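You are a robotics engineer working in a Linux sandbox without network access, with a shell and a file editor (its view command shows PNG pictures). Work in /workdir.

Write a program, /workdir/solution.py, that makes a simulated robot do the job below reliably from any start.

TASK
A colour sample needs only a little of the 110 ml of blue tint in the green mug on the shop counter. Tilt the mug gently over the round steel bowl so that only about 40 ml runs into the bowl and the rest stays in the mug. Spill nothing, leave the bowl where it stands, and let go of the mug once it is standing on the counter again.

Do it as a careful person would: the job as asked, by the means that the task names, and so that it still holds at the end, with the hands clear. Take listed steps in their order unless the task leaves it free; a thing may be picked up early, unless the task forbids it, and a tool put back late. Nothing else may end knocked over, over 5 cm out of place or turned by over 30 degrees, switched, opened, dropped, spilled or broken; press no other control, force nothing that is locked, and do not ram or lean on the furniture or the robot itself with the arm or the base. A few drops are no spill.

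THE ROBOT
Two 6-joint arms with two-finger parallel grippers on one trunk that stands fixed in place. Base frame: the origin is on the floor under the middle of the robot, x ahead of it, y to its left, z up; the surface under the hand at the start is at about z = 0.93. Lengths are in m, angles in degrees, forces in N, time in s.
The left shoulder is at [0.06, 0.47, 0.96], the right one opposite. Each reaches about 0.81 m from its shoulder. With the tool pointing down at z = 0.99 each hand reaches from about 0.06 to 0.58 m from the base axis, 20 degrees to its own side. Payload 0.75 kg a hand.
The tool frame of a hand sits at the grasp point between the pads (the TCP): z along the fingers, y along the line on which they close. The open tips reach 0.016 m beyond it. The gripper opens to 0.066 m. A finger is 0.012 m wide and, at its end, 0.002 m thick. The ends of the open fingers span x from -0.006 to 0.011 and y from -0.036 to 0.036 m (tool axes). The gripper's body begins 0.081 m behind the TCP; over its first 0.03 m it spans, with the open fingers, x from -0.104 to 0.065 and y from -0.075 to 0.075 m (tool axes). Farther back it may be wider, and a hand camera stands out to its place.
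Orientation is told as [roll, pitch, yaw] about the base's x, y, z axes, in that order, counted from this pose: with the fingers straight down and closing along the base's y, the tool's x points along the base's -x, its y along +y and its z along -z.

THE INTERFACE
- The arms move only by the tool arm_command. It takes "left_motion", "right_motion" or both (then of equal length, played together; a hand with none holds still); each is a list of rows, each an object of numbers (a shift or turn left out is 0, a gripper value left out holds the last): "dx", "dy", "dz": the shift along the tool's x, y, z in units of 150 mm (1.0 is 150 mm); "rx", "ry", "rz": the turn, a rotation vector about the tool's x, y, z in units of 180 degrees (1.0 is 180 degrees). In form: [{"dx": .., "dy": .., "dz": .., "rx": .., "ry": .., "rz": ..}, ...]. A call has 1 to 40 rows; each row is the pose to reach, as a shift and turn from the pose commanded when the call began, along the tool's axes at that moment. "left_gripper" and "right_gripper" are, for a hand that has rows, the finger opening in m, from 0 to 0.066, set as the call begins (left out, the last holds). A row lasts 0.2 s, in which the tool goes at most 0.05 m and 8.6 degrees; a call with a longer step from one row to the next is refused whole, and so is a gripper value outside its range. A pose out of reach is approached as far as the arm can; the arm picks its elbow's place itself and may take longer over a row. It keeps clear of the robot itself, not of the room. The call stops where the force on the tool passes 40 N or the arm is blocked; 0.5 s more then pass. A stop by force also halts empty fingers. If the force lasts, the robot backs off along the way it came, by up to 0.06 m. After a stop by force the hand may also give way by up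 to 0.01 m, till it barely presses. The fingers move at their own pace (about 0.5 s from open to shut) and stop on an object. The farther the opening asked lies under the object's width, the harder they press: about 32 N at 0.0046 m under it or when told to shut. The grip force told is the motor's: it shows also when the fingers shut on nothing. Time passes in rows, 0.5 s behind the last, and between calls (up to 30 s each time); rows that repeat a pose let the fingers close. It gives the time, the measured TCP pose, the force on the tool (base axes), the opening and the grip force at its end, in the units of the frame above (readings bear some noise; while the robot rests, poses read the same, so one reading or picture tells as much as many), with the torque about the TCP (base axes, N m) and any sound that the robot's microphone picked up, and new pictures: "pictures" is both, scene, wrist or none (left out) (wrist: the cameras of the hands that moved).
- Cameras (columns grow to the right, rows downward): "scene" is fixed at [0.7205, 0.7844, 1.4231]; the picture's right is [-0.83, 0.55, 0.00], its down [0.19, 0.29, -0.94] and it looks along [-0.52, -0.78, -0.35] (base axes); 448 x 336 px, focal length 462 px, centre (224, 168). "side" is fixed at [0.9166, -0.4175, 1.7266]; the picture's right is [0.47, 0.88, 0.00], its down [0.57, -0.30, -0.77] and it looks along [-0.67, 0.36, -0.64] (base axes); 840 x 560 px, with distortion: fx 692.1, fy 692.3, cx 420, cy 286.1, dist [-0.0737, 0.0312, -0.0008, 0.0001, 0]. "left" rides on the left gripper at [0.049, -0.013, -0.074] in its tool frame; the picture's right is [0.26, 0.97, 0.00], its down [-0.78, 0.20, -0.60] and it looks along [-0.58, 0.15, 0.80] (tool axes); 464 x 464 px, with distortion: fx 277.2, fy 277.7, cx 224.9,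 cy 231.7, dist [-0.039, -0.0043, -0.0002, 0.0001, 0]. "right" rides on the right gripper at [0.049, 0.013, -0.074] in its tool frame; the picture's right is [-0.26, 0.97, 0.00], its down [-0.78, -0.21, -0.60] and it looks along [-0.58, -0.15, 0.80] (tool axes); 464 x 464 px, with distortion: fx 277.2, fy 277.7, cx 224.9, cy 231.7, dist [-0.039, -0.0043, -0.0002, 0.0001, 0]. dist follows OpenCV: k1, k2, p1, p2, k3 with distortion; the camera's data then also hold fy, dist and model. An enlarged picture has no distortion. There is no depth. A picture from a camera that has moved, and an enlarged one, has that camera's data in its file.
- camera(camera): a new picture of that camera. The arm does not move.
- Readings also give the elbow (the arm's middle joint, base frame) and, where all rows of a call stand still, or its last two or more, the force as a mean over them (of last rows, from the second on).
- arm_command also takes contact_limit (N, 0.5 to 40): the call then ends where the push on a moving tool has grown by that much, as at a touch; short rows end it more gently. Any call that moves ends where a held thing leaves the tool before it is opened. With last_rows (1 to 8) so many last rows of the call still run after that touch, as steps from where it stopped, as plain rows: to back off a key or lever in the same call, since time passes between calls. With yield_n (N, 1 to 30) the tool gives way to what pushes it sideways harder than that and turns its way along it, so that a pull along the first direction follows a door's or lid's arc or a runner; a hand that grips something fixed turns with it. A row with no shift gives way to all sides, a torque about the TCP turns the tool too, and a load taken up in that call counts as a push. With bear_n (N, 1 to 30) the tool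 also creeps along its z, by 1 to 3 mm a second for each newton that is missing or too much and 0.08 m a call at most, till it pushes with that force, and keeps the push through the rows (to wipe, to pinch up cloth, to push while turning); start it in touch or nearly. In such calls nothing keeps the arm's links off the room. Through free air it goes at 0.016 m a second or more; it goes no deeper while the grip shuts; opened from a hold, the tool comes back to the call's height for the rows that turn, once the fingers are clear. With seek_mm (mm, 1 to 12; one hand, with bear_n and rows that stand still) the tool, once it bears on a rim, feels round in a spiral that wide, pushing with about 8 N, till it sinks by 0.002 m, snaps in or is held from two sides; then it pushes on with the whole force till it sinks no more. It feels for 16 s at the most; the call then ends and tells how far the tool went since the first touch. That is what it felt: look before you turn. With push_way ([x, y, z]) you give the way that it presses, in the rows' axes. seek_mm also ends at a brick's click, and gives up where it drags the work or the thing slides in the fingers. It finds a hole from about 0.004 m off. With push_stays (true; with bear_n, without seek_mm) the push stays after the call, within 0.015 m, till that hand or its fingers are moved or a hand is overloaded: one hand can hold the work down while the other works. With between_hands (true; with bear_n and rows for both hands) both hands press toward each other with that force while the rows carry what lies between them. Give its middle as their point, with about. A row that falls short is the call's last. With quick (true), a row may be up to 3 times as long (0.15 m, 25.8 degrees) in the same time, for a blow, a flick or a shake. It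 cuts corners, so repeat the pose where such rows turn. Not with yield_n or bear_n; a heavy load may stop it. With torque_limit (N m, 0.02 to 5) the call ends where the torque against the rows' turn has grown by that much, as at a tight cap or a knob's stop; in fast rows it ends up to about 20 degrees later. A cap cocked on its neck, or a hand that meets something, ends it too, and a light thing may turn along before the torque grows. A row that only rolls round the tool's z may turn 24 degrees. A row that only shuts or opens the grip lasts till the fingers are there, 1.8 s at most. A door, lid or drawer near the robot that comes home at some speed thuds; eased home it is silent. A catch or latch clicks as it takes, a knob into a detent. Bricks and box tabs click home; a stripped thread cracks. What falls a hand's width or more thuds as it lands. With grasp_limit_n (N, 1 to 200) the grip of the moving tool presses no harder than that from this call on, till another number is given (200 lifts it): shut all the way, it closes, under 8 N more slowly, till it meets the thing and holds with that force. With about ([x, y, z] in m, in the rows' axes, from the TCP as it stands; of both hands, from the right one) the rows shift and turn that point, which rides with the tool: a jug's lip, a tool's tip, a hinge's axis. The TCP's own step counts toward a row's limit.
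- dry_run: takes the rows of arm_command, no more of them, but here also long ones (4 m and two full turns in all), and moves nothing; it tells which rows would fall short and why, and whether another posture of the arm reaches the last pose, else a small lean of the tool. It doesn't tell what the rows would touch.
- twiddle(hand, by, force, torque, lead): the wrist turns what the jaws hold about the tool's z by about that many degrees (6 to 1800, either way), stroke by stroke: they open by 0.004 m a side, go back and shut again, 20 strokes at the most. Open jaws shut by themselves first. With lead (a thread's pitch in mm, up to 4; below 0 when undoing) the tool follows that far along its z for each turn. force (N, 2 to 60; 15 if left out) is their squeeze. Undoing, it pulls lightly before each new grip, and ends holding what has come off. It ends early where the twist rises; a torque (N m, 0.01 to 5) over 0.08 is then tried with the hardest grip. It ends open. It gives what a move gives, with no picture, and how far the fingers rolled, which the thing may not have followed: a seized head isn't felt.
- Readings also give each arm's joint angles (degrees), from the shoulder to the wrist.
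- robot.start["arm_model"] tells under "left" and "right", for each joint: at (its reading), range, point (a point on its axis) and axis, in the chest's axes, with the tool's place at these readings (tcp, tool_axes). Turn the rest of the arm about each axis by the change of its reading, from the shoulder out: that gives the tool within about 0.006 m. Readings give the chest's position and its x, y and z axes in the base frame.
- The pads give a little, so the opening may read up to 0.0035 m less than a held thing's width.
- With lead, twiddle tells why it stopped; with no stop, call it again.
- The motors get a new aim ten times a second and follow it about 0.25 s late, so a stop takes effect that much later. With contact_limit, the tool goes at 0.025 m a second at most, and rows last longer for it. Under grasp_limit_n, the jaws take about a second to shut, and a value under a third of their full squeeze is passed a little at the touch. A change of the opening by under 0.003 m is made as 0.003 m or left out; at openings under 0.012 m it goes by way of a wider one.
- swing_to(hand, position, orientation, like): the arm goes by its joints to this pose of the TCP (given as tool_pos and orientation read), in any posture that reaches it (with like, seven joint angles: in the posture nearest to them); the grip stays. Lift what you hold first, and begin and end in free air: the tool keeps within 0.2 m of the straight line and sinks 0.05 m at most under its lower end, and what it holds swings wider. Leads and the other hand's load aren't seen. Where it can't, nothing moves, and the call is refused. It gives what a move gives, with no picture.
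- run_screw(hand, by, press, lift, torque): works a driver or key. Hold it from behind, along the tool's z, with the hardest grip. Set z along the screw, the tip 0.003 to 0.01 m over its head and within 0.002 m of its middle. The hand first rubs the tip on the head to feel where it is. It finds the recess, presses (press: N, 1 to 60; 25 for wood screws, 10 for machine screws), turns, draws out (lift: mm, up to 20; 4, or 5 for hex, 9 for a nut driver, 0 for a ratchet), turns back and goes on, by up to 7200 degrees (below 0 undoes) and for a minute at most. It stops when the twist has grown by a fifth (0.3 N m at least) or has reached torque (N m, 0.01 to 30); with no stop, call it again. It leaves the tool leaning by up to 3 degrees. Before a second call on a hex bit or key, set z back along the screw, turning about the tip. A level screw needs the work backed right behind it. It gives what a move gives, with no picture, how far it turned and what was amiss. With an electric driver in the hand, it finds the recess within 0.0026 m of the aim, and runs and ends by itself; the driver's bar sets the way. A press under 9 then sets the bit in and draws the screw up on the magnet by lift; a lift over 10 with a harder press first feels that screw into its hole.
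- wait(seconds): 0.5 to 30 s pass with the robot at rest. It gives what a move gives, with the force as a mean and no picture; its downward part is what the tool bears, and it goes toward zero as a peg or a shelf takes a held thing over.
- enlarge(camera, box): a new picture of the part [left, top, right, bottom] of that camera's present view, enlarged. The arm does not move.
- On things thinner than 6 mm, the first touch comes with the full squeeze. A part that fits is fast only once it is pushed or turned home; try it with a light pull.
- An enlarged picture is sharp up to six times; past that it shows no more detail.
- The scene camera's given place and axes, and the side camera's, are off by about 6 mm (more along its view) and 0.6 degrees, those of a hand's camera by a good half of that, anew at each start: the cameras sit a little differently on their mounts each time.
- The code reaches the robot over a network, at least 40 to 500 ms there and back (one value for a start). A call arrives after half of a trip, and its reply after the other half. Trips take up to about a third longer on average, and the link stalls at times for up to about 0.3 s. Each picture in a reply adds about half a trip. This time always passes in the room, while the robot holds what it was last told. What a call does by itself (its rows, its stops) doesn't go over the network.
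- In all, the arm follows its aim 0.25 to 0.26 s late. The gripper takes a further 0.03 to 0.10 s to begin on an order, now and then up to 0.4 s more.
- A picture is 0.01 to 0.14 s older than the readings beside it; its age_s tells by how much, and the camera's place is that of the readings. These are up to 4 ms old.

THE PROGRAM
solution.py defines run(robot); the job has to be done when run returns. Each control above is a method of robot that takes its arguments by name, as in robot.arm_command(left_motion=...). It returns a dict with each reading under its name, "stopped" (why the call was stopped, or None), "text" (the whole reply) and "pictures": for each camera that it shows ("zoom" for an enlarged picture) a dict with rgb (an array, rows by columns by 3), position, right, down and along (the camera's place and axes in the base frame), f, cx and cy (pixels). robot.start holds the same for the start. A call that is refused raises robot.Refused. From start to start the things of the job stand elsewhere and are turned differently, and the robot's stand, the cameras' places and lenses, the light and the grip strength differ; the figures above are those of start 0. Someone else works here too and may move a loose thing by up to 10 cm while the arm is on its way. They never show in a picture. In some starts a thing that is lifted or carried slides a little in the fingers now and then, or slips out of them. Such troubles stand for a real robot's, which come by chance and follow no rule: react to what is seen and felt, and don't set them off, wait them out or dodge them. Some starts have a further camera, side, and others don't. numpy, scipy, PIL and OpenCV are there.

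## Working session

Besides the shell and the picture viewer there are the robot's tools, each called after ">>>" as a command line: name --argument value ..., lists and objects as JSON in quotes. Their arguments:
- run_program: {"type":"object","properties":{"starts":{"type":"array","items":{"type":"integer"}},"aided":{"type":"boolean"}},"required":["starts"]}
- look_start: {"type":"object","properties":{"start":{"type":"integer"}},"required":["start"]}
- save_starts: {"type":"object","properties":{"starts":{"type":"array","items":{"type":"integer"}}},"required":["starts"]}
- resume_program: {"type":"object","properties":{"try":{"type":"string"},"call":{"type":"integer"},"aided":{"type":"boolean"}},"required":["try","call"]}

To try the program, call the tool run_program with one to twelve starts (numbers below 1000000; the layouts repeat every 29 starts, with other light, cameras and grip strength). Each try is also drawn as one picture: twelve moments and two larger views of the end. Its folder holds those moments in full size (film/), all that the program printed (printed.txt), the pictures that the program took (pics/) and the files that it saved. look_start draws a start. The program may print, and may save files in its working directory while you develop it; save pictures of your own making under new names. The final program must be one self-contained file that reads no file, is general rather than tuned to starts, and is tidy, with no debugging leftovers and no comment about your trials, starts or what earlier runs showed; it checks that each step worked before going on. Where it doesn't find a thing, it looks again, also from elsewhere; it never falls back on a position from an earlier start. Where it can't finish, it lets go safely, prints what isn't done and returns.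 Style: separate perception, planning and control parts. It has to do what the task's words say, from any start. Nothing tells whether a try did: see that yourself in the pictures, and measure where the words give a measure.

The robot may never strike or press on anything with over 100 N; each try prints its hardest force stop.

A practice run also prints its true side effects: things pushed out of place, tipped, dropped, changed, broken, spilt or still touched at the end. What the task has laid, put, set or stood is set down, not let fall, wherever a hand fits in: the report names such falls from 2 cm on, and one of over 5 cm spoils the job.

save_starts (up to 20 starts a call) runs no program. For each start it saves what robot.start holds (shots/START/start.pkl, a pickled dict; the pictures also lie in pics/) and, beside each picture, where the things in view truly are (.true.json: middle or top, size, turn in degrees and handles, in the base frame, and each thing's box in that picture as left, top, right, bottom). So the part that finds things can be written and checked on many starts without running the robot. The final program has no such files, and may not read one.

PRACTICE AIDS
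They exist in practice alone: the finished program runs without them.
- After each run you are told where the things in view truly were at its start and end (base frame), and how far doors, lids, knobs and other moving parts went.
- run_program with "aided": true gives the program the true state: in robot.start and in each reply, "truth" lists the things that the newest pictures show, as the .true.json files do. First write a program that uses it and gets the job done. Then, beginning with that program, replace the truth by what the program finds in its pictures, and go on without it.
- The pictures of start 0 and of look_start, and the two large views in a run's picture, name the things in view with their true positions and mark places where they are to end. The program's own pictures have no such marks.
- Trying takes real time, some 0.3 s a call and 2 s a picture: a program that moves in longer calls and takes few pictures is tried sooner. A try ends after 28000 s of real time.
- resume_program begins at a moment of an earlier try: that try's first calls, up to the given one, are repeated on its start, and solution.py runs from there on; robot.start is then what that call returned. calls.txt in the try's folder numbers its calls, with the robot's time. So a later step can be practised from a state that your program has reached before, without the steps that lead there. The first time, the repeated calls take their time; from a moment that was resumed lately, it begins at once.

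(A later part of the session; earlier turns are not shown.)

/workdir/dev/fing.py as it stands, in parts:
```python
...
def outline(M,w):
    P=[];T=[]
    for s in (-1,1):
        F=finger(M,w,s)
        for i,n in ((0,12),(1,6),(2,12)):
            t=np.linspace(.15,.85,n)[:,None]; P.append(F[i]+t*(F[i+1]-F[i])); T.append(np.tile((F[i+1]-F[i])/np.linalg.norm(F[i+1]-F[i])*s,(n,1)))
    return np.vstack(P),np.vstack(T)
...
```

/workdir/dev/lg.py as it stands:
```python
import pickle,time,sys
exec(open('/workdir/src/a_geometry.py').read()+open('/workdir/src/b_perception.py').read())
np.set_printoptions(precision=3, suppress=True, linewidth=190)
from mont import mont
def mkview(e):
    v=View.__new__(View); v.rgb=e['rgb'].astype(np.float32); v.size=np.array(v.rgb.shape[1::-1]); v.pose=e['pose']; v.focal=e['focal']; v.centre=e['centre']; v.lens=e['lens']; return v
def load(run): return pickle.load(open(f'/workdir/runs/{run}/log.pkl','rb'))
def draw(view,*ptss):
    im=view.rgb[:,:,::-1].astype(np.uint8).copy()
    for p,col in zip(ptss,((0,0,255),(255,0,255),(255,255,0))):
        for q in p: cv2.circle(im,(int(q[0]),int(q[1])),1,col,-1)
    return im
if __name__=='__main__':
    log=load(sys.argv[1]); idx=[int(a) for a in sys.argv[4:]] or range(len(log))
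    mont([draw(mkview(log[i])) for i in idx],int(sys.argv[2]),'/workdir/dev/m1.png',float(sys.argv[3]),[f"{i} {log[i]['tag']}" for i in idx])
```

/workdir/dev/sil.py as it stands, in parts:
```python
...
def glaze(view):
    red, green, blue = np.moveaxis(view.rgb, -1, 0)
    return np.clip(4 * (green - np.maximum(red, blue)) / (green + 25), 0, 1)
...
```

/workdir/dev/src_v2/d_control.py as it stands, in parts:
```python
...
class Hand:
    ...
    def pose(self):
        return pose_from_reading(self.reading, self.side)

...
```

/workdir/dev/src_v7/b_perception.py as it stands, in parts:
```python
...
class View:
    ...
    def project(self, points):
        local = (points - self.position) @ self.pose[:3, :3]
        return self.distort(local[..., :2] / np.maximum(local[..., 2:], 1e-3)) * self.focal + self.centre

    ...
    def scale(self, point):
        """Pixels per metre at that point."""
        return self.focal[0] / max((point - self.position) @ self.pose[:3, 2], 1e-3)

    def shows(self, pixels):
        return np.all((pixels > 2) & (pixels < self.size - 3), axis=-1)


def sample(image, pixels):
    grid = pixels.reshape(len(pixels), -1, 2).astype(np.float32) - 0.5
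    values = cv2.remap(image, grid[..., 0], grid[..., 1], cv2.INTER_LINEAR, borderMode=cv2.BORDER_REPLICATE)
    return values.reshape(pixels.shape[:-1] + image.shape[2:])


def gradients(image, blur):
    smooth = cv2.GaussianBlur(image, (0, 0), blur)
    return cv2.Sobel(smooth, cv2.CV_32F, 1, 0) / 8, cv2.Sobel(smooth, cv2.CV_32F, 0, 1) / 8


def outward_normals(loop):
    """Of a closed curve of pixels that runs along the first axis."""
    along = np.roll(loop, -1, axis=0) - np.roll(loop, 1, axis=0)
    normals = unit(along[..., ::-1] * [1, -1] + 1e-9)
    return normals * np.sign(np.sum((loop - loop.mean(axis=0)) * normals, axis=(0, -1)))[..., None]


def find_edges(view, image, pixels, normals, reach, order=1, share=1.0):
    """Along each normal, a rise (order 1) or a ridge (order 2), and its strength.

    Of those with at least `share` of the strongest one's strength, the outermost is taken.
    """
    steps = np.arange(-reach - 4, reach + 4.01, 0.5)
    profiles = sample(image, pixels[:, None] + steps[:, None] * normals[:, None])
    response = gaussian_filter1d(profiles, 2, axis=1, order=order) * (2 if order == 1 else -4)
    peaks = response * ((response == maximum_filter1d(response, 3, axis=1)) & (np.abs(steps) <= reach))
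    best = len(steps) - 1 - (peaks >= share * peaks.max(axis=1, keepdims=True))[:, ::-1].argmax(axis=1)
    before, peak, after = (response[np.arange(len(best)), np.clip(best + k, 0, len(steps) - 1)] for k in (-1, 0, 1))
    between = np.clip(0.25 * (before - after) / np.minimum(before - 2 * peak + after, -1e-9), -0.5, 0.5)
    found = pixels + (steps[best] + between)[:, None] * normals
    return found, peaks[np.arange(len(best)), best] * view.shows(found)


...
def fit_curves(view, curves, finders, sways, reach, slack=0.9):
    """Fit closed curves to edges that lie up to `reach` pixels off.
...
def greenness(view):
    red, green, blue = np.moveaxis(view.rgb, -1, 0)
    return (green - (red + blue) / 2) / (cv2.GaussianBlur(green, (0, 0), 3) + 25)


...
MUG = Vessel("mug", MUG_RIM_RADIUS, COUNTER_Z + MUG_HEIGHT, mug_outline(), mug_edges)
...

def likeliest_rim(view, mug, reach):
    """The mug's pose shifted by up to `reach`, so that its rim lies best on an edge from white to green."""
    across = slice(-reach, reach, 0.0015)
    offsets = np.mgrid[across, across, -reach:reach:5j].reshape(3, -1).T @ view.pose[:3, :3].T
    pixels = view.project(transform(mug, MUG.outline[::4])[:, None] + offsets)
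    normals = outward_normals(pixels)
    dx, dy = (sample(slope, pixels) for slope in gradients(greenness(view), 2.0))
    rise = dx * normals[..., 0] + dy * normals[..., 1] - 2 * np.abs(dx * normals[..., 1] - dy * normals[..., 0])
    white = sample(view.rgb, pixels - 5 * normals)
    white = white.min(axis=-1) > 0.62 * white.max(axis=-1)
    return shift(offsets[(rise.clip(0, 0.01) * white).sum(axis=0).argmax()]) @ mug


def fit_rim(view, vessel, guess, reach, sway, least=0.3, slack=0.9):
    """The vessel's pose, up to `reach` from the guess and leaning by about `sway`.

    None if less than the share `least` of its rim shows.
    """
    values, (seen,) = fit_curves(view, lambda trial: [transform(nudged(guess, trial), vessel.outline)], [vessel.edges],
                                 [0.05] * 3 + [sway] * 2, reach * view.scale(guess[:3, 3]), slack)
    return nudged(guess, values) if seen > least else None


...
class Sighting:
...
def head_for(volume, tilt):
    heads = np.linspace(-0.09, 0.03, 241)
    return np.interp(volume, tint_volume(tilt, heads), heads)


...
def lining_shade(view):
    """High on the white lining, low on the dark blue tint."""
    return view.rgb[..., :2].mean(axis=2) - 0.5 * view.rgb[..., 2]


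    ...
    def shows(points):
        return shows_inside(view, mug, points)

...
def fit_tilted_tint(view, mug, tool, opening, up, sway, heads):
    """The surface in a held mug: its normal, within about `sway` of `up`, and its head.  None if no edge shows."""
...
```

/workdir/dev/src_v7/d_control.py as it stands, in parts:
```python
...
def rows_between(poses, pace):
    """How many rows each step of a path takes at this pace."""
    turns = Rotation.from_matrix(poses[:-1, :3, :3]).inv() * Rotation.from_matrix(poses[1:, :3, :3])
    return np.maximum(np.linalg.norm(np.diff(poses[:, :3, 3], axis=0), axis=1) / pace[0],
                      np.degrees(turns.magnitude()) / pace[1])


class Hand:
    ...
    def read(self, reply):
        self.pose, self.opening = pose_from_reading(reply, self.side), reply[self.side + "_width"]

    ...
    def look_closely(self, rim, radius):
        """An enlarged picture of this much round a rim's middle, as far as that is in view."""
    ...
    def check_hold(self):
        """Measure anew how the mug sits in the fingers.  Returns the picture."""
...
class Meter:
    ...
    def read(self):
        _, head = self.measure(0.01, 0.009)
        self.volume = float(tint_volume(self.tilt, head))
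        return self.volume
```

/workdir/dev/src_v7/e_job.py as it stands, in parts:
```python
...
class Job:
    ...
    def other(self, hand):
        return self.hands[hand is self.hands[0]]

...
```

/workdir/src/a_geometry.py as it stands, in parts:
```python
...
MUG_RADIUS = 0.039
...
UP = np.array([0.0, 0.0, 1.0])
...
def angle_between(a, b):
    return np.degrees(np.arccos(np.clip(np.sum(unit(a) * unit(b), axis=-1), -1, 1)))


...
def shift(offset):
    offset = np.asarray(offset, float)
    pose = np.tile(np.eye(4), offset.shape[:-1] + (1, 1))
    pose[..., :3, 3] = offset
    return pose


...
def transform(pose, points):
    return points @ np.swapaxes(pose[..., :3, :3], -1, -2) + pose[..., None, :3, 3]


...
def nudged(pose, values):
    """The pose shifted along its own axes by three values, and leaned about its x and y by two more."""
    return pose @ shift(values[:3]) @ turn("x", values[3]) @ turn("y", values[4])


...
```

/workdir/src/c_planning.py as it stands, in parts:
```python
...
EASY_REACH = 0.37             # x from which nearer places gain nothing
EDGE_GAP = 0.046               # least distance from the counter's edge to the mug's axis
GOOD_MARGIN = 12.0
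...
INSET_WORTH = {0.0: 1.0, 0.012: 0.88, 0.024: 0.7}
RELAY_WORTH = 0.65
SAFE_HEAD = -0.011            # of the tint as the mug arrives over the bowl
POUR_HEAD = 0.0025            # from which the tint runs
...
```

```bash
cd /workdir; cat src/d_control*
```

```text
# --------------------------------------------------------------------------
# Control: one arm with its gripper and camera
# --------------------------------------------------------------------------

JOINT_FRICTION = np.array([0.2, 0.6, 0.35, 0.25, 0.25, 0.25])    # degrees by which each joint sticks

LEAST_AIM = np.array([-np.inf, -np.inf, 19.0, -np.inf, 4.0, -np.inf])    # keeps elbow and wrist from flipping
STRETCHED_ELBOW = 62.0        # under which the joints' friction may read as a collision
MOST_SAG = 3.2                # of the shoulder; a longer lead only reads as a collision
EMPTY_OPENING = 0.002

# Paces, in metres and degrees a row.
BRISK = (0.028, 5.5)
STEADY = (0.014, 3.5)
CAREFUL = (0.008, 1.5)
GENTLE = (0.006, 0.7)


class Stopped(Trouble):
    """The robot has ended a move early."""


def straight(start, goal, count=12):
    share = np.linspace(0, 1, count)[:, None]
    spin = Rotation.from_matrix(goal[:3, :3] @ start[:3, :3].T).as_rotvec()
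    poses = shift((1 - share) * start[:3, 3] + share * goal[:3, 3])
    poses[:, :3, :3] = Rotation.from_rotvec(share * spin).as_matrix() @ start[:3, :3]
    return poses


def resample(path, knots, at):
    return np.column_stack([np.interp(at, knots, column) for column in path.T])


def rows_between(poses, pace):
    """How many rows each step of a path takes at this pace."""
    turns = Rotation.from_matrix(poses[:-1, :3, :3]).inv() * Rotation.from_matrix(poses[1:, :3, :3])
    return np.maximum(np.linalg.norm(np.diff(poses[:, :3, 3], axis=0), axis=1) / pace[0],
                      np.degrees(turns.magnitude()) / pace[1])


class Hand:
    """An arm with its gripper and camera.  Its aim leads the wanted pose by the soft joints' sag and friction."""

    def __init__(self, robot, side):
        self.robot, self.side = robot, side
        self.arm = Kinematics(robot.start, side)
        self.read(robot.start)
        self.aim = self.joints
        self.drift = np.zeros(6)         # which way each joint last moved
        self.lost_sag = np.zeros(6)      # what a stop has taken out of the aim
        self.stiff = False               # whether friction has once stopped it while it carried the mug
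        self.camera = View(robot.start["pictures"][side])
        self.camera.pose = np.linalg.inv(self.pose) @ self.camera.pose
        self.finger_pictures = [self.camera.rgb]
        self.mount_error = np.zeros(3)
        self.hold = None                 # the tool's pose on the mug while it has the mug
        self.home = None                 # the pose in which that mug stood, as this hand measured it
        self.at_mug = False

    def read(self, reply):
        self.pose, self.opening = pose_from_reading(reply, self.side), reply[self.side + "_width"]

    @property
    def joints(self):
        return self.arm.joints(self.pose)

    @property
    def mug(self):
        return self.pose @ np.linalg.inv(self.hold)

    # Moving

    def play(self, aims, opening):
        """Send aims for the joints as rows, with more between them where a step would be too long.

        Returns why the arm was stopped, or None.
        """
        path = np.vstack([self.aim, aims])
        knots = np.concatenate([[0], np.cumsum(np.ceil(rows_between(self.arm.pose(path), (0.046, 8.0)) + 1e-6))])
        aims = resample(path, knots, np.arange(1, knots[-1] + 1))
        for first in range(0, len(aims), 40):
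            batch = aims[first:first + 40]
            steps = np.linalg.inv(self.arm.pose(self.aim)) @ self.arm.pose(batch)
            rows = np.hstack([steps[:, :3, 3] / 0.15, Rotation.from_matrix(steps[:, :3, :3]).as_rotvec() / np.pi])
            order = {self.side + "_motion": [dict(zip(("dx", "dy", "dz", "rx", "ry", "rz"), row))
                                             for row in rows.tolist()]}
            if opening is not None:
                order[self.side + "_gripper"] = opening
            try:
                reply = self.robot.arm_command(**order)
            except self.robot.Refused as refusal:
                raise Trouble(f"a move of the {self.side} arm was refused: {refusal}") from refusal
            self.read(reply)
            self.aim = batch[-1]
            if reply["stopped"]:
                return reply["stopped"]
        return None

    def glide(self, path, pace, opening=None, unload=False, sinking=0):
        """Follow a short path of joint angles with a soft start and end, and a fresh measure of the sag.

        With `unload` the lead fades, so that the counter takes over the weight.  With `sinking` 1 or -1,
        shoulder and elbow both bear down or up against their friction.
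        """
        knots = self.row_count(path, pace)
        count = int(knots[-1]) + (12 if unload else 4)
        speed = np.minimum(np.minimum(np.arange(1, count + 1), np.arange(count, 0, -1)), 3)
        share = np.concatenate([[0], np.cumsum(speed) / speed.sum()])
        wanted = resample(path, knots, share * knots[-1])
        wanted += (self.joints - wanted[0]) * (1 - share[:, None])
        sag = self.aim - self.joints - JOINT_FRICTION * self.drift + self.lost_sag
        sag[1] = max(sag[1], -MOST_SAG)
        aims = []
        for before, joints, done in zip(wanted, wanted[1:], share[1:]):
            self.drift = np.clip(self.drift + (joints - before) / 0.15, -1, 1)
            if sinking:
                self.drift[1:3] = 2 * sinking
            aims.append(joints + sag * (1 - done * unload) + JOINT_FRICTION * self.drift)
        stop = self.play(np.maximum(aims, LEAST_AIM), opening)
        self.lost_sag = np.zeros(6)
        if stop:
            self.aim, self.drift, self.lost_sag = self.joints, np.zeros(6), sag / 2
            raise Stopped(f"the {self.side} arm was stopped: {stop}")
        if rows_between(np.array([self.pose, self.arm.pose(path[-1])]), (0.08, 25.0))[0] > 1:
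            raise Trouble(f"the {self.side} arm did not follow")

    def inch(self, path, pace, opening):
        """Go on along a path by rising and sinking in turn, so that shoulder and elbow never pull against each other."""
        path = path[np.abs(path[:-1] - self.joints).max(axis=1).argmin():]
        count = int(np.abs(np.diff(path[:, 2])).sum() / 4) + 1
        for goal in resample(path, np.linspace(0, count, len(path)), np.arange(1, count + 1)):
            peak = self.arm.peak_between(self.joints, goal)
            self.glide(np.array([self.joints, peak]), pace, opening, sinking=-1)
            self.glide(np.array([self.joints, goal]), pace, opening, sinking=1)

    def row_count(self, path, pace):
        return np.concatenate([[0], np.cumsum(rows_between(self.arm.pose(path), pace) + 1e-6)])

    def track(self, path, pace, opening=None, longest=16, unload=False):
        """Follow a path of joint angles in pieces.  A stretched arm whose friction has once stopped it inches on."""
        knots, loaded = self.row_count(path, pace), self.hold is not None
        ends = np.linspace(0, knots[-1], int(knots[-1] / longest) + 2)
        for begin, end in zip(ends, ends[1:]):
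            piece = resample(path, knots, np.linspace(begin, end, 40))
            stretched = piece[:, 2].min() < STRETCHED_ELBOW and not unload
            if not (stretched and loaded and self.stiff):
                try:
                    self.glide(piece, pace, opening, unload)
                    continue
                except Stopped:
                    if not stretched or self.opening < EMPTY_OPENING:
                        raise
                    self.stiff |= loaded
            self.inch(piece, pace, opening)

    def follow(self, poses, pace, **options):
        self.track(np.unwrap(self.arm.joints(self.arm.leaned_into_reach(poses)), period=360, axis=0), pace, **options)

    def move(self, pose, pace, **options):
        self.follow(straight(self.pose, pose), pace, **options)

    def swing(self, pose, **options):
        """Go through free air by the joints, unless the hand is there already."""
        goal = self.arm.joints(pose)
        if np.abs(goal - self.joints).max() > 2.5 or options:
            self.track(np.linspace(self.joints, goal, 20), BRISK, longest=34, **options)

    def grip(self, opening):
        self.glide(np.array([self.joints] * 2), GENTLE, opening)

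    # Looking

    def take(self, picture):
        """The picture as a view.  Its camera's place also tells where the hand has settled."""
        view = View(picture)
        self.pose = view.pose @ np.linalg.inv(self.camera.pose)
        view.pose = view.pose @ shift(self.mount_error)
        return view

    def look(self):
        """The camera's whole picture.  The first ones with open fingers also tell how the camera is mounted."""
        picture = self.robot.camera(camera=self.side)["pictures"][self.side]
        if self.opening > WIDE_OPEN - 0.001 and len(self.finger_pictures) < 6:
            self.finger_pictures.append(View(picture).rgb)
            self.mount_error = camera_offset(self.camera, self.finger_pictures)
        return self.take(picture)

    def look_closely(self, rim, radius):
        """An enlarged picture of this much round a rim's middle, as far as that is in view."""
        points = transform(np.linalg.inv(self.pose) @ rim, circle(radius, 12))
        pixels = self.camera.project(points - self.camera.pose[:3, :3] @ self.mount_error)
        low = np.clip(pixels.min(axis=0), 0, self.camera.size - 40)
        high = np.clip(pixels.max(axis=0), low + 40, self.camera.size)
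        box = [int(value) for value in (*low, *high)]
        return self.take(self.robot.enlarge(camera=self.side, box=box)["pictures"]["zoom"])

    def sight(self, vessel, candidate, least=0.55):
        """The sighting of a vessel that stands about there, or None."""
        view = self.look_closely(shift(candidate), 1.5 * vessel.radius)
        sway = 8.0 if angle_between(view.position - candidate, UP) > 25 else 0.5
        rim = fit_rim(view, vessel, shift(candidate), 0.008, sway, least, 0.9 if vessel is BOWL else 2.0)
        return None if rim is None else sighting_of(view, vessel, rim)

    def find(self, vessel):
        """The sighting of a vessel that stands anywhere in view, or None."""
        sightings = (self.sight(vessel, candidate) for candidate in ring_candidates(self.look(), vessel))
        return next(filter(None, sightings), None)

    def gauge_standing(self):
        """The pose of the mug below the camera, the volume in it and the counter's edge, or None."""
        whole = self.look()
        for candidate in ring_candidates(whole, MUG):
            view = self.look_closely(shift(candidate), HANDLE_REACH + 0.01)
            rim = fit_rim(view, MUG, shift(candidate), 0.008, 0.5, 0.55, slack=2.5)
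            if rim is not None and abs(rim[2, 3] - MUG.rim_z) < 0.03:
                mug = find_handle(view, rim)
                tint = None if mug is None else fit_standing_tint(self.look_closely(mug, MUG_RADIUS + 0.008), mug)
                return tint and (*tint, counter_edge(whole, tint[0]))
        return None

    def sight_held(self, mug):
        """The pose of the mug that the other hand holds about there, or None."""
        guess = likeliest_rim(self.look_closely(mug, MUG_RADIUS + 0.05), mug, 0.045)
        return fit_rim(self.look_closely(guess, MUG_RADIUS + 0.012), MUG, guess, 0.005, 3.0, 0.45)

    def refit(self, mug, reach, sway):
        """A close picture of the mug and its pose in it; that is None if it is not within `reach` of this one."""
        view = self.look_closely(mug, MUG_RADIUS + reach)
        return view, fit_rim(view, MUG, mug, reach, sway)

    # Handling the mug

    def pick(self, mug, hold):
        """Steer the fingers over the wall by sight, pinch it and lift."""
        self.swing(lifted(backed_off(mug @ hold)), opening=WALL_OPENING)
        self.at_mug = True
        for step, reach in enumerate((0.025, 0.012, 0.01, 0.008, 0.008, 0.008)):
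            _, mug = self.refit(mug, reach, 3.0)
            if mug is None:
                raise Trouble("the mug is no longer where the hand was going")
            goal = mug @ hold
            if np.linalg.norm((goal - self.pose)[:3, 3]) < (0.002 if step < 4 else 0.004):
                break
            self.move(goal if step else backed_off(goal, 0.045), CAREFUL)
        else:
            raise Trouble("the fingers did not get round the mug's wall")
        self.grip(0.0)
        if not EMPTY_OPENING < self.opening < 0.013:
            raise Trouble("the fingers did not close on the mug's wall")
        self.home, self.hold = mug, np.linalg.inv(mug) @ self.pose
        self.check_hold()
        for _ in range(2):
            self.move(lifted(self.home) @ self.hold, GENTLE)
            self.check_hold()

    def check_hold(self):
        """Measure anew how the mug sits in the fingers.  Returns the picture."""
        if self.opening < EMPTY_OPENING:
            self.hold = None
            raise Trouble("the mug has slipped out of the fingers")
        for slide, reach in ((0.0, 0.008), (0.008, 0.016), (0.024, 0.016)):
            view, mug = self.refit(self.mug @ shift(-slide * UP), reach, 6.0)
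            if mug is not None:
                self.hold = np.linalg.inv(mug) @ self.pose
                return view
        return view

    def has_slid(self):
        return transform(self.hold, 0.016 * UP[None])[0, 2] > -LEAST_DEPTH

    def bring(self, mugs, pace, **options):
        """Take the held mug through these poses."""
        self.follow(mugs @ self.hold, pace, **options)

    def stand_mug(self, home):
        """Lower the mug till the counter bears it, and let go."""
        self.move(shift(0.01 * UP) @ home @ self.hold, GENTLE)
        goal = shift(-0.003 * UP) @ home @ self.hold
        for _ in range(3):
            self.move(goal, GENTLE, unload=True)
            if self.pose[2, 3] > goal[2, 3] - 0.005:
                break
            goal[2, 3] = self.pose[2, 3] - 0.003
        self.withdraw()

    def withdraw(self):
        """Open the fingers and draw them off the mug."""
        if self.opening > EMPTY_OPENING:
            self.grip(WALL_OPENING)
        self.hold = None
        clear = backed_off(self.pose)
        self.move(clear, CAREFUL)
        self.at_mug = False
        self.swing(lifted(clear), opening=WIDE_OPEN)


class Meter:
    """Follows the tint in the held mug by its edge on the wall, from a known volume on."""

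    def __init__(self, hand, volume):
        self.hand, self.volume = hand, volume
        self.hold, self.up = None, UP
        self.bias = 0.0      # by which the edge's shape overstates the tilt
        self.up, head = self.measure(3.0, 0.012)
        self.bias = self.tilt - tilt_for(volume, head)
        self.tilt -= self.bias

    def measure(self, sway, reach):
        """The surface's normal and head.  The mug's place in the fingers counts as fixed unless it has jumped."""
        for _ in range(3):
            view = self.hand.check_hold()
            if self.hold is None or rows_between(np.array([self.hold, self.hand.hold]), (0.001, 1.5))[0] > 1:
                self.hold = self.hand.hold
            mug = self.hand.pose @ np.linalg.inv(self.hold)
            heads = head_for(self.volume, angle_between(self.up, mug[:3, 2]) - self.bias) + np.arange(-reach, reach, 0.0003)
            surface = fit_tilted_tint(view, mug, self.hand.pose, self.hand.opening, self.up, sway, heads)
            if surface:
                self.tilt = angle_between(surface[0], mug[:3, 2]) - self.bias
                return surface
        raise Trouble("the tint does not show in the held mug")

    def read(self):
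        _, head = self.measure(0.01, 0.009)
        self.volume = float(tint_volume(self.tilt, head))
        return self.volume
```

```bash
cd /workdir; cat src/e_job*; cat dev/trace.py; cat dev/e12.py; cat dev/lr.py
```

```text
# --------------------------------------------------------------------------
# Control: the job
# --------------------------------------------------------------------------

# Where the cameras are aimed in a search: x, and y counted toward the hand's own side.
SEARCH_TARGETS = [(0.42, 0.15), (0.38, 0.35), (0.42, -0.08), (0.3, 0.1), (0.4, 0.58), (0.56, 0.2)]
ROUNDS = 12
POUR_STEPS = 25
NEAR_HEAD = -0.003            # of the tint just before it runs
MOST_HEAD = 0.006             # beyond this it would gush
RUN_ON = 2.5                  # what still runs out while the mug is tilted back
LIP_TOLERANCE = 0.01
TOP_UP_FROM = 6.0             # a shortfall in the standing mug for which it is taken up again


class NotFound(Exception):
    """A thing shows from nowhere."""


class Job:
    def __init__(self, robot):
        self.robot = robot
        self.hands = [Hand(robot, side) for side in ("left", "right")]
        self.bowl = None              # the middle of its rim
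        self.watch = {}               # for each hand, where it aimed to see the bowl and what it saw
        self.mug = None               # its pose on the counter
        self.edge = None              # the x of the counter's near edge
        self.volume = None            # what is in the mug
        self.rest = None              # what is to stay in it
        self.relay_worth = RELAY_WORTH
        self.touched = False
        self.tilted = False

    def other(self, hand):
        return self.hands[hand is self.hands[0]]

    # Finding the things

    def search(self, vessel, hands):
        for x, y in SEARCH_TARGETS:
            for hand in hands:
                hand.swing(lookout(hand.arm, np.array([x, y * np.sign(hand.arm.shoulder[1]), vessel.rim_z])))
                seen = hand.find(vessel)
                if seen:
                    return seen.place
        raise NotFound(f"the {vessel.name} was not found")

    def watch_bowl(self, hand, place):
        """Aim this hand's camera at the bowl, and note what it sees."""
        self.watch.pop(hand, None)
        for offset in ([0, 0, 0], [0, 0, -0.05], [-0.05, 0, 0], [0.05, 0, 0]):
            post = lookout(hand.arm, place + offset)
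            hand.swing(post)
            seen = hand.find(BOWL)
            if seen and np.linalg.norm(seen.place - place) < 0.12:
                self.watch[hand] = post, seen
                return

    def locate_bowl(self):
        """Fix the bowl's place from both sides."""
        place = self.search(BOWL, self.hands) if self.bowl is None else self.bowl
        for _ in range(3):
            for hand in self.hands:
                self.watch_bowl(hand, place)
            sightings = [seen for _, seen in self.watch.values()]
            if not sightings:
                place = self.search(BOWL, self.hands)
            elif np.linalg.norm(sightings[0].place - sightings[-1].place) < 0.05:
                self.bowl = fuse(sightings)
                return
        raise Trouble("the cameras do not agree on the bowl's place")

    def bowl_has_moved(self, hand):
        """Check the bowl with the free hand's camera, and follow it if someone has moved it.  None if it is hidden."""
        post, before = self.watch.get(hand, (hand.pose, None))
        seen = hand.sight(BOWL, before.raw_place if before else self.bowl, least=0.4) or hand.find(BOWL)
        if not seen or np.linalg.norm(seen.place - self.bowl) > 0.14:
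            return None
        move = (seen.raw_place - before.raw_place) * [1, 1, 0] if before else seen.place - self.bowl
        if (angle_between(seen.raw_place - seen.camera, before.raw_place - seen.camera) < 1.2 if before
                else np.linalg.norm(move) < 0.025):
            return False
        self.bowl, self.watch[hand] = self.bowl + move, (post, seen)
        return True

    def make_room_for(self, hand):
        idle = self.other(hand)
        idle.swing(self.watch[idle][0] if idle in self.watch else lookout(idle.arm, self.bowl))

    def inspect_mug(self, hand=None):
        """Look down into the standing mug for its pose and contents.  Returns the hand that looked."""
        place = self.search(MUG, self.hands) if self.mug is None else self.mug[:3, 3]
        for attempt in range(6):
            nearest = sorted(self.hands, key=lambda one: (one is not hand, np.linalg.norm(one.arm.shoulder - place)))
            options = [(one, pose) for one in nearest for pose in overlooks(one.arm, place)]
            if not options:
                break
            looker, pose = options[attempt % len(options)]
            self.make_room_for(looker)
            looker.swing(pose)
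            gauge = looker.gauge_standing()
            if not gauge:
                seen = looker.find(MUG)
                place = seen.place if seen else self.search(MUG, nearest)
                continue
            mug, volume, edge = gauge
            aimed, place = place, mug[:3, 3]
            if np.linalg.norm((place - aimed)[:2]) < 0.035:
                self.mug, self.volume = standing(place, bearing(mug[:3, 0])), volume
                for one in self.hands:
                    one.arm.load = MUG_MASS + volume / 1000
                if not self.touched:
                    self.edge = edge
                if not self.tilted:
                    self.rest = self.volume - DOSE
                return looker
        raise NotFound("the standing mug's handle and contents could not be made out")

    # Moving the mug

    def plan(self):
        """Choose a hand and a hold, from a look at the mug with that hand's own camera."""
        hand = plan = None
        for _ in range(3):
            looker = self.inspect_mug(hand)
            plan = plan_job([one.arm for one in self.hands], self.mug, self.bowl, self.edge,
                            pour_tilts(self.volume, self.rest), self.relay_worth) or plan
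            hand = next(one for one in self.hands if one.side == plan.arm.side) if plan else self.other(looker)
            if hand is looker:
                break
        if not plan:
            raise Trouble("no arm reaches both the mug and the bowl")
        self.make_room_for(hand)
        return hand, plan

    def carry(self, hand, goal, firmly=True):
        """Take the mug to this pose, with an eye on how it sits in the fingers; `firmly` gives up if it has slid far."""
        _, mugs = carry(hand.arm, hand.hold, hand.mug, goal, self.bowl)
        rows = np.concatenate([[0], np.cumsum(rows_between(mugs @ hand.hold, STEADY))])
        ends = np.searchsorted(rows, np.linspace(0, rows[-1], int(rows[-1] / 9) + 2)).clip(max=len(mugs) - 1)
        for first, last in zip(ends, ends[1:]):
            if firmly and hand.has_slid():
                raise Trouble("the mug has slid in the fingers")
            if last > first:
                hand.bring(mugs[first:last + 1], STEADY)
                hand.check_hold()
        hand.move(goal @ hand.hold, GENTLE)

    def set_down(self, hand, home, near, firmly=False):
        spot = plan_set_down(hand.arm, hand.hold, hand.mug, home, near, self.bowl)
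        if rows_between(np.array([hand.mug, spot]), (0.04, 15.0))[0] > 1:
            self.carry(hand, lifted(spot), firmly)
        self.mug = standing(spot[:3, 3], bearing(spot[:3, 0]))
        hand.stand_mug(spot)

    # Pouring

    def lip_is_off(self, hand):
        """Check the held mug against the bowl with the free hand's camera, and note by how much the arm misses."""
        watcher = self.other(hand)
        if watcher not in self.watch:
            return False
        expected = shift(self.watch[watcher][1].raw_place - self.bowl) @ hand.mug
        seen = watcher.sight_held(expected)
        if seen is None or np.linalg.norm((seen - expected)[:3, 3]) > 0.06:
            return False
        miss = (seen - expected)[:3, 3] * [1, 1, 0]
        if np.linalg.norm(miss - hand.arm.miss) < LIP_TOLERANCE:
            return False
        hand.arm.miss = miss
        return True

    def stage(self, hand, tilts):
        """Bring the lip over the bowl at the first tilt.  Returns the stance."""
        self.bowl_has_moved(self.other(hand))
        for _ in range(5):
            plan = plan_pour(hand.arm.relaxed(MOST_SLACK), hand.hold, hand.mug, self.bowl, tilts)
            if not plan:
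                break
            stance = plan[1]
            self.carry(hand, pouring(stance, tilts[0], hand.hold, self.bowl))
            reach = hand.arm.margin(pouring(stance, tilts[1:], hand.hold, self.bowl) @ hand.hold)
            if not self.bowl_has_moved(self.other(hand)) and not self.lip_is_off(hand) and reach > -MOST_SLACK - 1:
                return stance
        self.relay_worth = 1 / RELAY_WORTH
        raise Trouble("the mug could not be brought over the bowl")

    def tilt_to(self, hand, stance, tilt, pace=GENTLE):
        if hand.has_slid():
            raise Trouble("the mug has slid in the fingers")
        hand.move(pouring(stance, tilt, hand.hold, self.bowl) @ hand.hold, pace)

    def pour(self, hand):
        """Tilt in ever smaller steps while the meter follows the tint, and tilt back when the rest is left."""
        tilts = pour_tilts(self.volume, self.rest)
        stance = self.stage(hand, tilts)
        try:
            tilt = tilt_for(self.volume, NEAR_HEAD) - Meter(hand, self.volume).tilt
            tilt += angle_between(hand.mug[:3, 2], UP)
            self.tilted = True
            self.tilt_to(hand, stance, tilt)
            self.robot.wait(seconds=1.0)
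            meter = Meter(hand, self.volume)
            for _ in range(POUR_STEPS):
                due = self.volume - self.rest
                if due < RUN_ON:
                    break
                step = max(np.clip((due - 7) / 9, 0.3, 2.5), 0.5 * (tilt_for(self.volume, POUR_HEAD) - meter.tilt))
                tilt += min(step, tilt_for(self.volume, MOST_HEAD) - meter.tilt)
                self.tilt_to(hand, stance, tilt)
                self.volume = meter.read()
        finally:
            if hand.hold is not None:
                back = np.linspace(angle_between(hand.mug[:3, 2], UP), tilts[0], 8)
                hand.bring(pouring(stance, back, hand.hold, self.bowl), CAREFUL)
        hand.check_hold()

    # The whole

    def work_round(self):
        """Pick the mug up once, to stand it nearer or to pour.  Returns whether the dose is then in the bowl."""
        self.locate_bowl()
        hand, plan = self.plan()
        if self.volume < self.rest + TOP_UP_FROM:
            return True
        self.touched = True
        hand.pick(self.mug, plan.hold)
        if plan.relay is not None:
            self.bowl_has_moved(self.other(hand))
            relay = shift((hand.home[2, 3] - MUG.rim_z) * UP) @ plan.relay
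            self.set_down(hand, relay, relay, firmly=True)
            self.relay_worth = 0.01
            return False
        self.pour(hand)
        self.set_down(hand, hand.home, hand.home)
        self.inspect_mug(hand)
        return self.volume < self.rest + TOP_UP_FROM

    def free(self, hand):
        """Stand a held mug on the nearest free place of the counter, and draw the fingers off it."""
        for _ in range(ROUNDS):
            try:
                if hand.hold is not None:
                    hand.grip(0.0)
                    hand.check_hold()
                    self.set_down(hand, hand.home, hand.mug)
                elif hand.at_mug:
                    hand.withdraw()
            except Trouble as trouble:
                print(f"While freeing the hand, {trouble}.")

    def park(self, hand):
        try:
            if hand.at_mug:
                print(f"The {hand.side} hand could not be freed from the mug.")
            else:
                hand.swing(lookout(hand.arm, hand.arm.shoulder + [0.4, 0, 0]))
        except Trouble as trouble:
            print(f"While drawing back, {trouble}.")

    def run(self):
        done = False
        for _ in range(ROUNDS):
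            try:
                done = self.work_round()
            except Trouble as trouble:
                print(f"Beginning anew: {trouble}.")
            except NotFound as trouble:
                print(f"Giving up: {trouble}.")
                break
            for hand in self.hands:
                self.free(hand)
            if done or any(hand.at_mug for hand in self.hands):
                break
        for hand in self.hands:
            self.park(hand)
        poured = self.rest + DOSE - self.volume if self.tilted else 0.0
        print(f"{'Done' if done else 'Not done'}: about {poured:.0f} ml of {DOSE:.0f} ml have been poured.")


def run(robot):
    Job(robot).run()


# ---- dev tracing ----
import pickle, traceback
np.set_printoptions(precision=3, suppress=True, linewidth=170)
LOG=[]; STATE={}
class Proxy:
    def __init__(s,r): s.r=r; s.start=r.start; s.Refused=r.Refused
    def __getattr__(s,n):
        f=getattr(s.r,n)
        def g(**k):
            o=f(**k)
            if o.get('time_s') is not None: STATE['t']=o['time_s']
            if 'truth' in o and n in('camera','enlarge'):
                T=o['truth']; STATE['truth']=T['things'] if isinstance(T,dict) else T
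            if n=='arm_command':
                for side in('left','right'):
                    if side+'_motion' in k and 'job' in STATE:
                        h=STATE['job'].hands[side=='right']
                        LOG.append(dict(tag='cmd',side=side,t=o['time_s'],F=o[side+'_ft_force'],M=o[side+'_moment'],q0=h.joints,aim0=h.aim,pose0=h.pose,rows=k[side+'_motion'],pose=pose_from_reading(o,side),drift=h.drift,stopped=o['stopped'],text=o['text'] if o['stopped'] else '',held=h.hold is not None))
                    if side+'_motion' in k: STATE['F']=max(STATE.get('F',0),np.linalg.norm(o[side+'_ft_force']))
            return o
        return g
def P(*a): print('%4.0f'%STATE.get('t',0),*a)
def tmug():
    t=[t for t in STATE.get('truth',[]) if t['name']=='mug']; return t[0] if t else None
def keep(tag,v,**k):
    LOG.append(dict(tag=tag,rgb=v.rgb.astype(np.uint8),pose=v.pose,focal=v.focal,centre=v.centre,lens=v.lens,truth=tmug(),t=STATE.get('t'),**k))
def holdtxt(h):
    G=h.hold; r=level(bearing(G[:3,3])); t=np.cross(UP,r)
    return 'r%.1f d%.1f lean %.1f/%.1f az%.0f w%.1f'%(1e3*np.hypot(*G[:2,3]),-1e3*G[2,3],np.degrees(np.arcsin(G[:3,2]@t)),np.degrees(np.arcsin(G[:3,2]@r)),bearing(G[:3,3]),h.opening*1e3)
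def wrapm(cls,name,after):
    f=getattr(cls,name)
    def g(*a,**k):
        o=f(*a,**k); after(o,*a,**k); return o
    setattr(cls,name,g)
def _ch(o,h):
    t=tmug(); keep('hold',o,mug=h.mug,tool=h.pose,side=h.side)
    P('  hold',holdtxt(h),'tilt %.1f'%angle_between(h.mug[:3,2],UP),'true',t and t['tilt'],'F%.0f'%STATE.pop('F',0),'q',h.joints.round().astype(int))
wrapm(Hand,'check_hold',_ch)
wrapm(Job,'locate_bowl',lambda o,j:P('bowl',j.bowl,[s.place[:2] for _,s in j.watch.values()]))
wrapm(Job,'bowl_has_moved',lambda o,j,h:P('bowlcheck same') if o is False else P('BOWL','MOVED' if o else 'HIDDEN',j.bowl))
wrapm(Job,'inspect_mug',lambda o,j,*a:P('mug',o.side,j.mug[:2,3],'hdl %.0f V %.1f rest %.1f'%(bearing(j.mug[:3,0]),j.volume,j.rest)))
wrapm(Job,'plan',lambda o,j:P('plan',o[0].side,'score %.1f az %.0f'%(o[1].score,bearing(o[1].hold[:3,3])),o[1].relay is not None and (o[1].relay[:2,3],round(bearing(o[1].relay[:3,0])))))
wrapm(Job,'stage',lambda o,j,h,t:P('stance lip %.0f heading %.0f inset %.0f'%(wrap(o.lip-bearing(h.hold[:3,3])),o.heading,1e3*np.linalg.norm(o.inset)),t.round()))
def _ms(o,m,sway,reach):
    LOG[-1].update(tag='meter',sway=sway,Vin=m.volume,mhold=m.hold,opening=m.hand.opening,surf=o,mtilt=m.tilt)
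wrapm(Meter,'measure',_ms)
wrapm(Meter,'__init__',lambda o,m,*a:P('METER tilt %.1f bias %.1f up'%(m.tilt,m.bias),np.degrees(m.up[:2]).round(1)))
wrapm(Meter,'read',lambda o,m:P('V %.1f tilt %.1f head %.1f'%(o,m.tilt,1e3*head_for(o,m.tilt))))
_ft=fit_standing_tint
def fit_standing_tint(view,mug):
    g=_ft(view,mug); keep('stand',view,mug=mug,out=g)
    return g
_rf=Hand.refit
def _refit(h,mug,reach,sway):
    v,m=_rf(h,mug,reach,sway)
    if h.hold is None:
        keep('servo',v,mug=m,guess=mug,tool=h.pose)
        P('  servo',None if m is None else ((m[:3,3]-mug[:3,3])*1e3).round(),None if m is None else 'lean %.1f'%angle_between(m[:3,2],UP),'F%.0f'%STATE.pop('F',0))
    return v,m
Hand.refit=_refit
def run(robot):
    import io,contextlib
    f=io.StringIO(); j=STATE['job']=Job(Proxy(robot))
    try:
        with contextlib.redirect_stdout(f): j.run()
    except Exception: f.write(traceback.format_exc())
    open('full.txt','w').write(f.getvalue()); pickle.dump(LOG,open('log.pkl','wb'))
    L=f.getvalue().splitlines(); last=None
    for l in L:
        w=l.split()
        if l[:4].strip().isdigit() and w[1]=='V': last=l; continue
        if l[:4].strip().isdigit() and w[1] not in('mug','plan','stance','BOWL') or w[1:3]==['BOWL','lip']: continue
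        if last: print(last); last=None
        print(l[:130])
_lr=likeliest_rim
def likeliest_rim(view,mug,reach):
    g=_lr(view,mug,reach); keep('coarse',view,mug=mug,out=g); return g
_sh=Hand.sight_held
def _sh2(h,mug):
    lc=Hand.look_closely; vs=[]
    def lc2(s,*a): v=lc(s,*a); vs.append(v); return v
    Hand.look_closely=lc2
    try: o=_sh(h,mug)
    finally: Hand.look_closely=lc
    j=STATE['job']; o2=j.other(h)
    keep('fine',vs[-1],mug=mug,out=o,guess=LOG[-1]['out'],held=o2.mug,bowl=j.bowl,raw=j.watch[h][1].raw_place,side=o2.side)
    P('BOWL lip',None if o is None else ((o-mug)[:3,3]*1e3).round(),'coarse',((LOG[-1]['guess']-mug)[:3,3]*1e3).round())
    return o
Hand.sight_held=_sh2
_ji=Job.__init__
def _ji2(j,r): _ji(j,r); STATE['job']=j
Job.__init__=_ji2
from lg import *
import glob
from multiprocessing import Pool
def score_grid(view,mug,reach,slopes,step=.0015,nd=5):
    across = slice(-reach, reach, step)
    offsets = np.mgrid[across, across, -reach:reach:nd*1j].reshape(3, -1).T @ view.pose[:3, :3].T
    pixels = view.project(transform(mug, MUG.outline[::4])[:, None] + offsets)
    normals = outward_normals(pixels)
    dx, dy = (sample(slope, pixels) for slope in slopes)
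    rise = dx * normals[..., 0] + dy * normals[..., 1] - 2 * np.abs(dx * normals[..., 1] - dy * normals[..., 0])
    white = sample(view.rgb, pixels - 5 * normals)
    white = white.min(axis=-1) > 0.62 * white.max(axis=-1)
    sc=(rise.clip(0, 0.01) * white).sum(axis=0)
    return offsets,sc
def fr(view,guess,reach,sway):
    values,(seen,)=fit_curves(view, lambda trial: [transform(nudged(guess, trial), MUG.outline)], [MUG.edges],[0.05] * 3 + [sway] * 2, reach * view.scale(guess[:3, 3]), .9)
    return nudged(guess,values),seen
def job(r):
    run=r.split('/')[-2]; L=load(run); idx=[i for i,e in enumerate(L) if e['tag']=='fine']
    if not idx: return ''
    f=L[idx[0]]; c=[e for e in L[:idx[0]] if e['tag']=='coarse'][-1]; v=mkview(c); mug=c['mug']
    rel=lambda m:((m-mug)[:3,3]*1e3).round()
    out='%s %s face %3.0f old %s'%(run[:3]+run[9:],f['side'][0],angle_between(v.position-mug[:3,3],mug[:3,2]),None if f['out'] is None else rel(f['out']))
    slopes=gradients(greenness(v),2.0)
    o,sc=score_grid(v,mug,.05,slopes); sc=sc.reshape(-1,5); o=o.reshape(-1,5,3)
    fits=[fr(v,shift(o[sc[:,k].argmax(),k])@mug,.008,5.0) for k in range(5)]
    m,seen=max(fits,key=lambda x:x[1])
    out+=' | multi %s seen %s lean %.0f'%(rel(m),np.round([x[1] for x in fits],2),angle_between(m[:3,2],mug[:3,2]))
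    return out
if __name__=='__main__':
    R=sorted(x for a in sys.argv[1:] for x in glob.glob(f'/workdir/runs/{a}*/log.pkl'))
    print('\n'.join(filter(None,Pool(2).map(job,R))))
```

```bash
cd /workdir; cp -r src dev/src_v8; python3 - <<'EOF'
import re
def sub(path, old, new):
    s=open(path).read(); assert s.count(old)==1, (path, old, s.count(old)); open(path,'w').write(s.replace(old,new))
B='src/b_perception.py'; C='src/c_planning.py'; D='src/d_control.py'; E='src/e_job.py'
sub(B,'''def likeliest_rim(view, mug, reach):
    """The mug's pose shifted by up to `reach`, so that its rim lies best on an edge from white to green."""
    across = slice(-reach, reach, 0.0015)
    offsets = np.mgrid[across, across, -reach:reach:5j].reshape(3, -1).T @ view.pose[:3, :3].T
    pixels = view.project(transform(mug, MUG.outline[::4])[:, None] + offsets)
    normals = outward_normals(pixels)
    dx, dy = (sample(slope, pixels) for slope in gradients(greenness(view), 2.0))
    rise = dx * normals[..., 0] + dy * normals[..., 1] - 2 * np.abs(dx * normals[..., 1] - dy * normals[..., 0])
    white = sample(view.rgb, pixels - 5 * normals)
    white = white.min(axis=-1) > 0.62 * white.max(axis=-1)
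    return shift(offsets[(rise.clip(0, 0.01) * white).sum(axis=0).argmax()]) @ mug


def fit_rim(view, vessel, guess, reach, sway, least=0.3, slack=0.9):
    """The vessel's pose, up to `reach` from the guess and leaning by about `sway`.

    None if less than the share `least` of its rim shows.
    """
    values, (seen,) = fit_curves(view, lambda trial: [transform(nudged(guess, trial), vessel.outline)], [vessel.edges],
                                 [0.05] * 3 + [sway] * 2, reach * view.scale(guess[:3, 3]), slack)
    return nudged(guess, values) if seen > least else None
''','''def rim_guesses(view, mug, reach):
    """Poses within `reach` of the mug's, at five distances, in which its rim lies best on an edge of the glaze."""
    slopes, across, guesses = gradients(greenness(view), 2.0), slice(-reach, reach, 0.0015), []
    for depth in np.linspace(-reach, reach, 5):
        offsets = (np.mgrid[across, across, 0:1].reshape(3, -1).T + depth * UP) @ view.pose[:3, :3].T
        pixels = view.project(transform(mug, MUG.outline[::4])[:, None] + offsets)
        normals = outward_normals(pixels)
        white = sample(view.rgb, pixels - 5 * normals)
        scores = rise_across(slopes, pixels, normals).clip(0, 0.01) * (white.min(axis=-1) > 0.62 * white.max(axis=-1))
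        guesses.append(shift(offsets[scores.sum(axis=0).argmax()]) @ mug)
    return guesses


def fit_rim(view, vessel, guesses, reach, sway, least=0.3, slack=0.9):
    """The vessel's pose, up to `reach` from one of the guesses and leaning by about `sway`.

    None if less than the share `least` of its rim shows.
    """
    best = None
    for guess in guesses:
        values, (seen,) = fit_curves(view, lambda trial: [transform(nudged(guess, trial), vessel.outline)],
                                     [vessel.edges], [0.05] * 3 + [sway] * 2, reach * view.scale(guess[:3, 3]), slack)
        if seen > least:
            best, least = nudged(guess, values), seen
    return best
''')
sub(B,'''def find_edges(view''','''def rise_across(slopes, pixels, normals):
    """How steeply a picture with these gradients rises along the normals, less what it does askew."""
    dx, dy = (sample(slope, pixels) for slope in slopes)
    return dx * normals[..., 0] + dy * normals[..., 1] - 2 * np.abs(dx * normals[..., 1] - dy * normals[..., 0])


def find_edges(view''')
sub(B,'''    normals = outward_normals(pixels)
    dx, dy = (sample(slope, pixels) for slope in gradients(np.log(lining_shade(view).clip(0) + 8), 2.5))
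    rise = dx * normals[..., 0] + dy * normals[..., 1] - 2 * np.abs(dx * normals[..., 1] - dy * normals[..., 0])
''','''    rise = rise_across(gradients(np.log(lining_shade(view).clip(0) + 8), 2.5), pixels, outward_normals(pixels))
''')
sub(D,'fit_rim(view, vessel, shift(candidate), 0.008,','fit_rim(view, vessel, [shift(candidate)], 0.008,')
sub(D,'fit_rim(view, MUG, shift(candidate), 0.008,','fit_rim(view, MUG, [shift(candidate)], 0.008,')
sub(D,'fit_rim(view, MUG, mug, reach, sway)','fit_rim(view, MUG, [mug], reach, sway)')
sub(D,'''        guess = likeliest_rim(self.look_closely(mug, MUG_RADIUS + 0.05), mug, 0.045)
        return fit_rim(self.look_closely(guess, MUG_RADIUS + 0.012), MUG, guess, 0.005, 3.0, 0.45)
''','''        view = self.look_closely(mug, MUG_RADIUS + 0.05)
        return fit_rim(view, MUG, rim_guesses(view, mug, 0.05), 0.008, 5.0)
''')
sub(D,'''        self.hand, self.volume = hand, volume
        self.hold, self.up = None, UP
''','''        self.hand, self.volume = hand, volume
        self.up = UP
''')
sub(D,'''        """The surface's normal and head.  The mug's place in the fingers counts as fixed unless it has jumped."""
        for _ in range(3):
            view = self.hand.check_hold()
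            if self.hold is None or rows_between(np.array([self.hold, self.hand.hold]), (0.001, 1.5))[0] > 1:
                self.hold = self.hand.hold
            mug = self.hand.pose @ np.linalg.inv(self.hold)
            heads = head_for(self.volume, angle_between(self.up, mug[:3, 2]) - self.bias) + np.arange(-reach, reach, 0.0003)
            surface = fit_tilted_tint(view, mug, self.hand.pose, self.hand.opening, self.up, sway, heads)
''','''        """The surface's normal, within about `sway` of the last one, and its head, within `reach` of the last."""
        for _ in range(3):
            view, mug = self.hand.check_hold(), self.hand.mug
            head = head_for(self.volume, angle_between(self.up, mug[:3, 2]) - self.bias)
            surface = fit_tilted_tint(view, mug, self.hand.pose, self.hand.opening, self.up, sway,
                                      head + np.arange(-reach, reach, 0.0003))
''')
sub(D,'''        """Go on along a path by rising and sinking in turn, so that shoulder and elbow never pull against each other."""''',
 '''        """Go on along a path by rising and sinking in turn, so that shoulder and elbow never pull opposite ways."""''')
sub(E,'''        """Take the mug to this pose, with an eye on how it sits in the fingers; `firmly` gives up if it has slid far."""''',
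 '''        """Take the mug to this pose with an eye on the hold; `firmly` gives up if the mug has slid far."""''')
sub(E,'np.linalg.norm((seen - expected)[:3, 3]) > 0.06','np.linalg.norm((seen - expected)[:3, 3]) > 0.08')
sub(C,'RELAY_WORTH = 0.65\n','RELAY_WORTH = 0.75            # of standing the mug nearer first, against pouring at once\n')
sub(C,'EDGE_GAP = 0.046               #','EDGE_GAP = 0.046              #')
sub(E,'''TOP_UP_FROM = 6.0 ''','''RELAY_SHUNNED = 0.01          # a relay's worth once the mug has been stood nearer
RELAY_WANTED = 1.5            # and once the mug could not be brought over the bowl
TOP_UP_FROM = 6.0 ''')
sub(E,'self.relay_worth = 1 / RELAY_WORTH','self.relay_worth = RELAY_WANTED')
sub(E,'self.relay_worth = 0.01','self.relay_worth = RELAY_SHUNNED')
EOF
./build.sh; awk 'length>120{print FILENAME": "FNR": "length}' src/*.py; cat dev/pe2.py; cat dev/lg.py
```

```text
from pe import *
from truth import things
from multiprocessing import Pool
L={s:(m,b) for s,m,b in layouts()}
def edge(s):
    T=things(s); x=[t['centre'][0]-.325 for t in T if 'dish' in t['name']]+[t['centre'][0]-.30 for t in T if t['name']=='coat button']
    return min(x) if x else .36
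def job(s):
    m,b=L[s]; o=[]
    for dm,db,V in(((0,0),(0,0),75),((0,0),(0,0),110),((.022,-.015),(.005,-.01),110),((.022,-.015),(.022,-.015),110),((-.02,.015),(0,0.01),110)):
        o.append(ev(shift([*dm,0])@m,b+[*db,0],V,edge(s)+dm[0]+.003))
    return '%d e%.2f '%(s,edge(s))+' '.join(o)
if __name__=='__main__':
    print('\n'.join(Pool(2).map(job,eval(sys.argv[1]))))
import pickle,time,sys
exec(open('/workdir/src/a_geometry.py').read()+open('/workdir/src/b_perception.py').read())
np.set_printoptions(precision=3, suppress=True, linewidth=190)
from mont import mont
def mkview(e):
    v=View.__new__(View); v.rgb=e['rgb'].astype(np.float32); v.size=np.array(v.rgb.shape[1::-1]); v.pose=e['pose']; v.focal=e['focal']; v.centre=e['centre']; v.lens=e['lens']; return v
def load(run): return pickle.load(open(f'/workdir/runs/{run}/log.pkl','rb'))
def draw(view,*ptss):
    im=view.rgb[:,:,::-1].astype(np.uint8).copy()
    for p,col in zip(ptss,((0,0,255),(255,0,255),(255,255,0))):
        for q in p: cv2.circle(im,(int(q[0]),int(q[1])),1,col,-1)
    return im
if __name__=='__main__':
    log=load(sys.argv[1]); idx=[int(a) for a in sys.argv[4:]] or range(len(log))
    mont([draw(mkview(log[i])) for i in idx],int(sys.argv[2]),'/workdir/dev/m1.png',float(sys.argv[3]),[f"{i} {log[i]['tag']}" for i in idx])
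```

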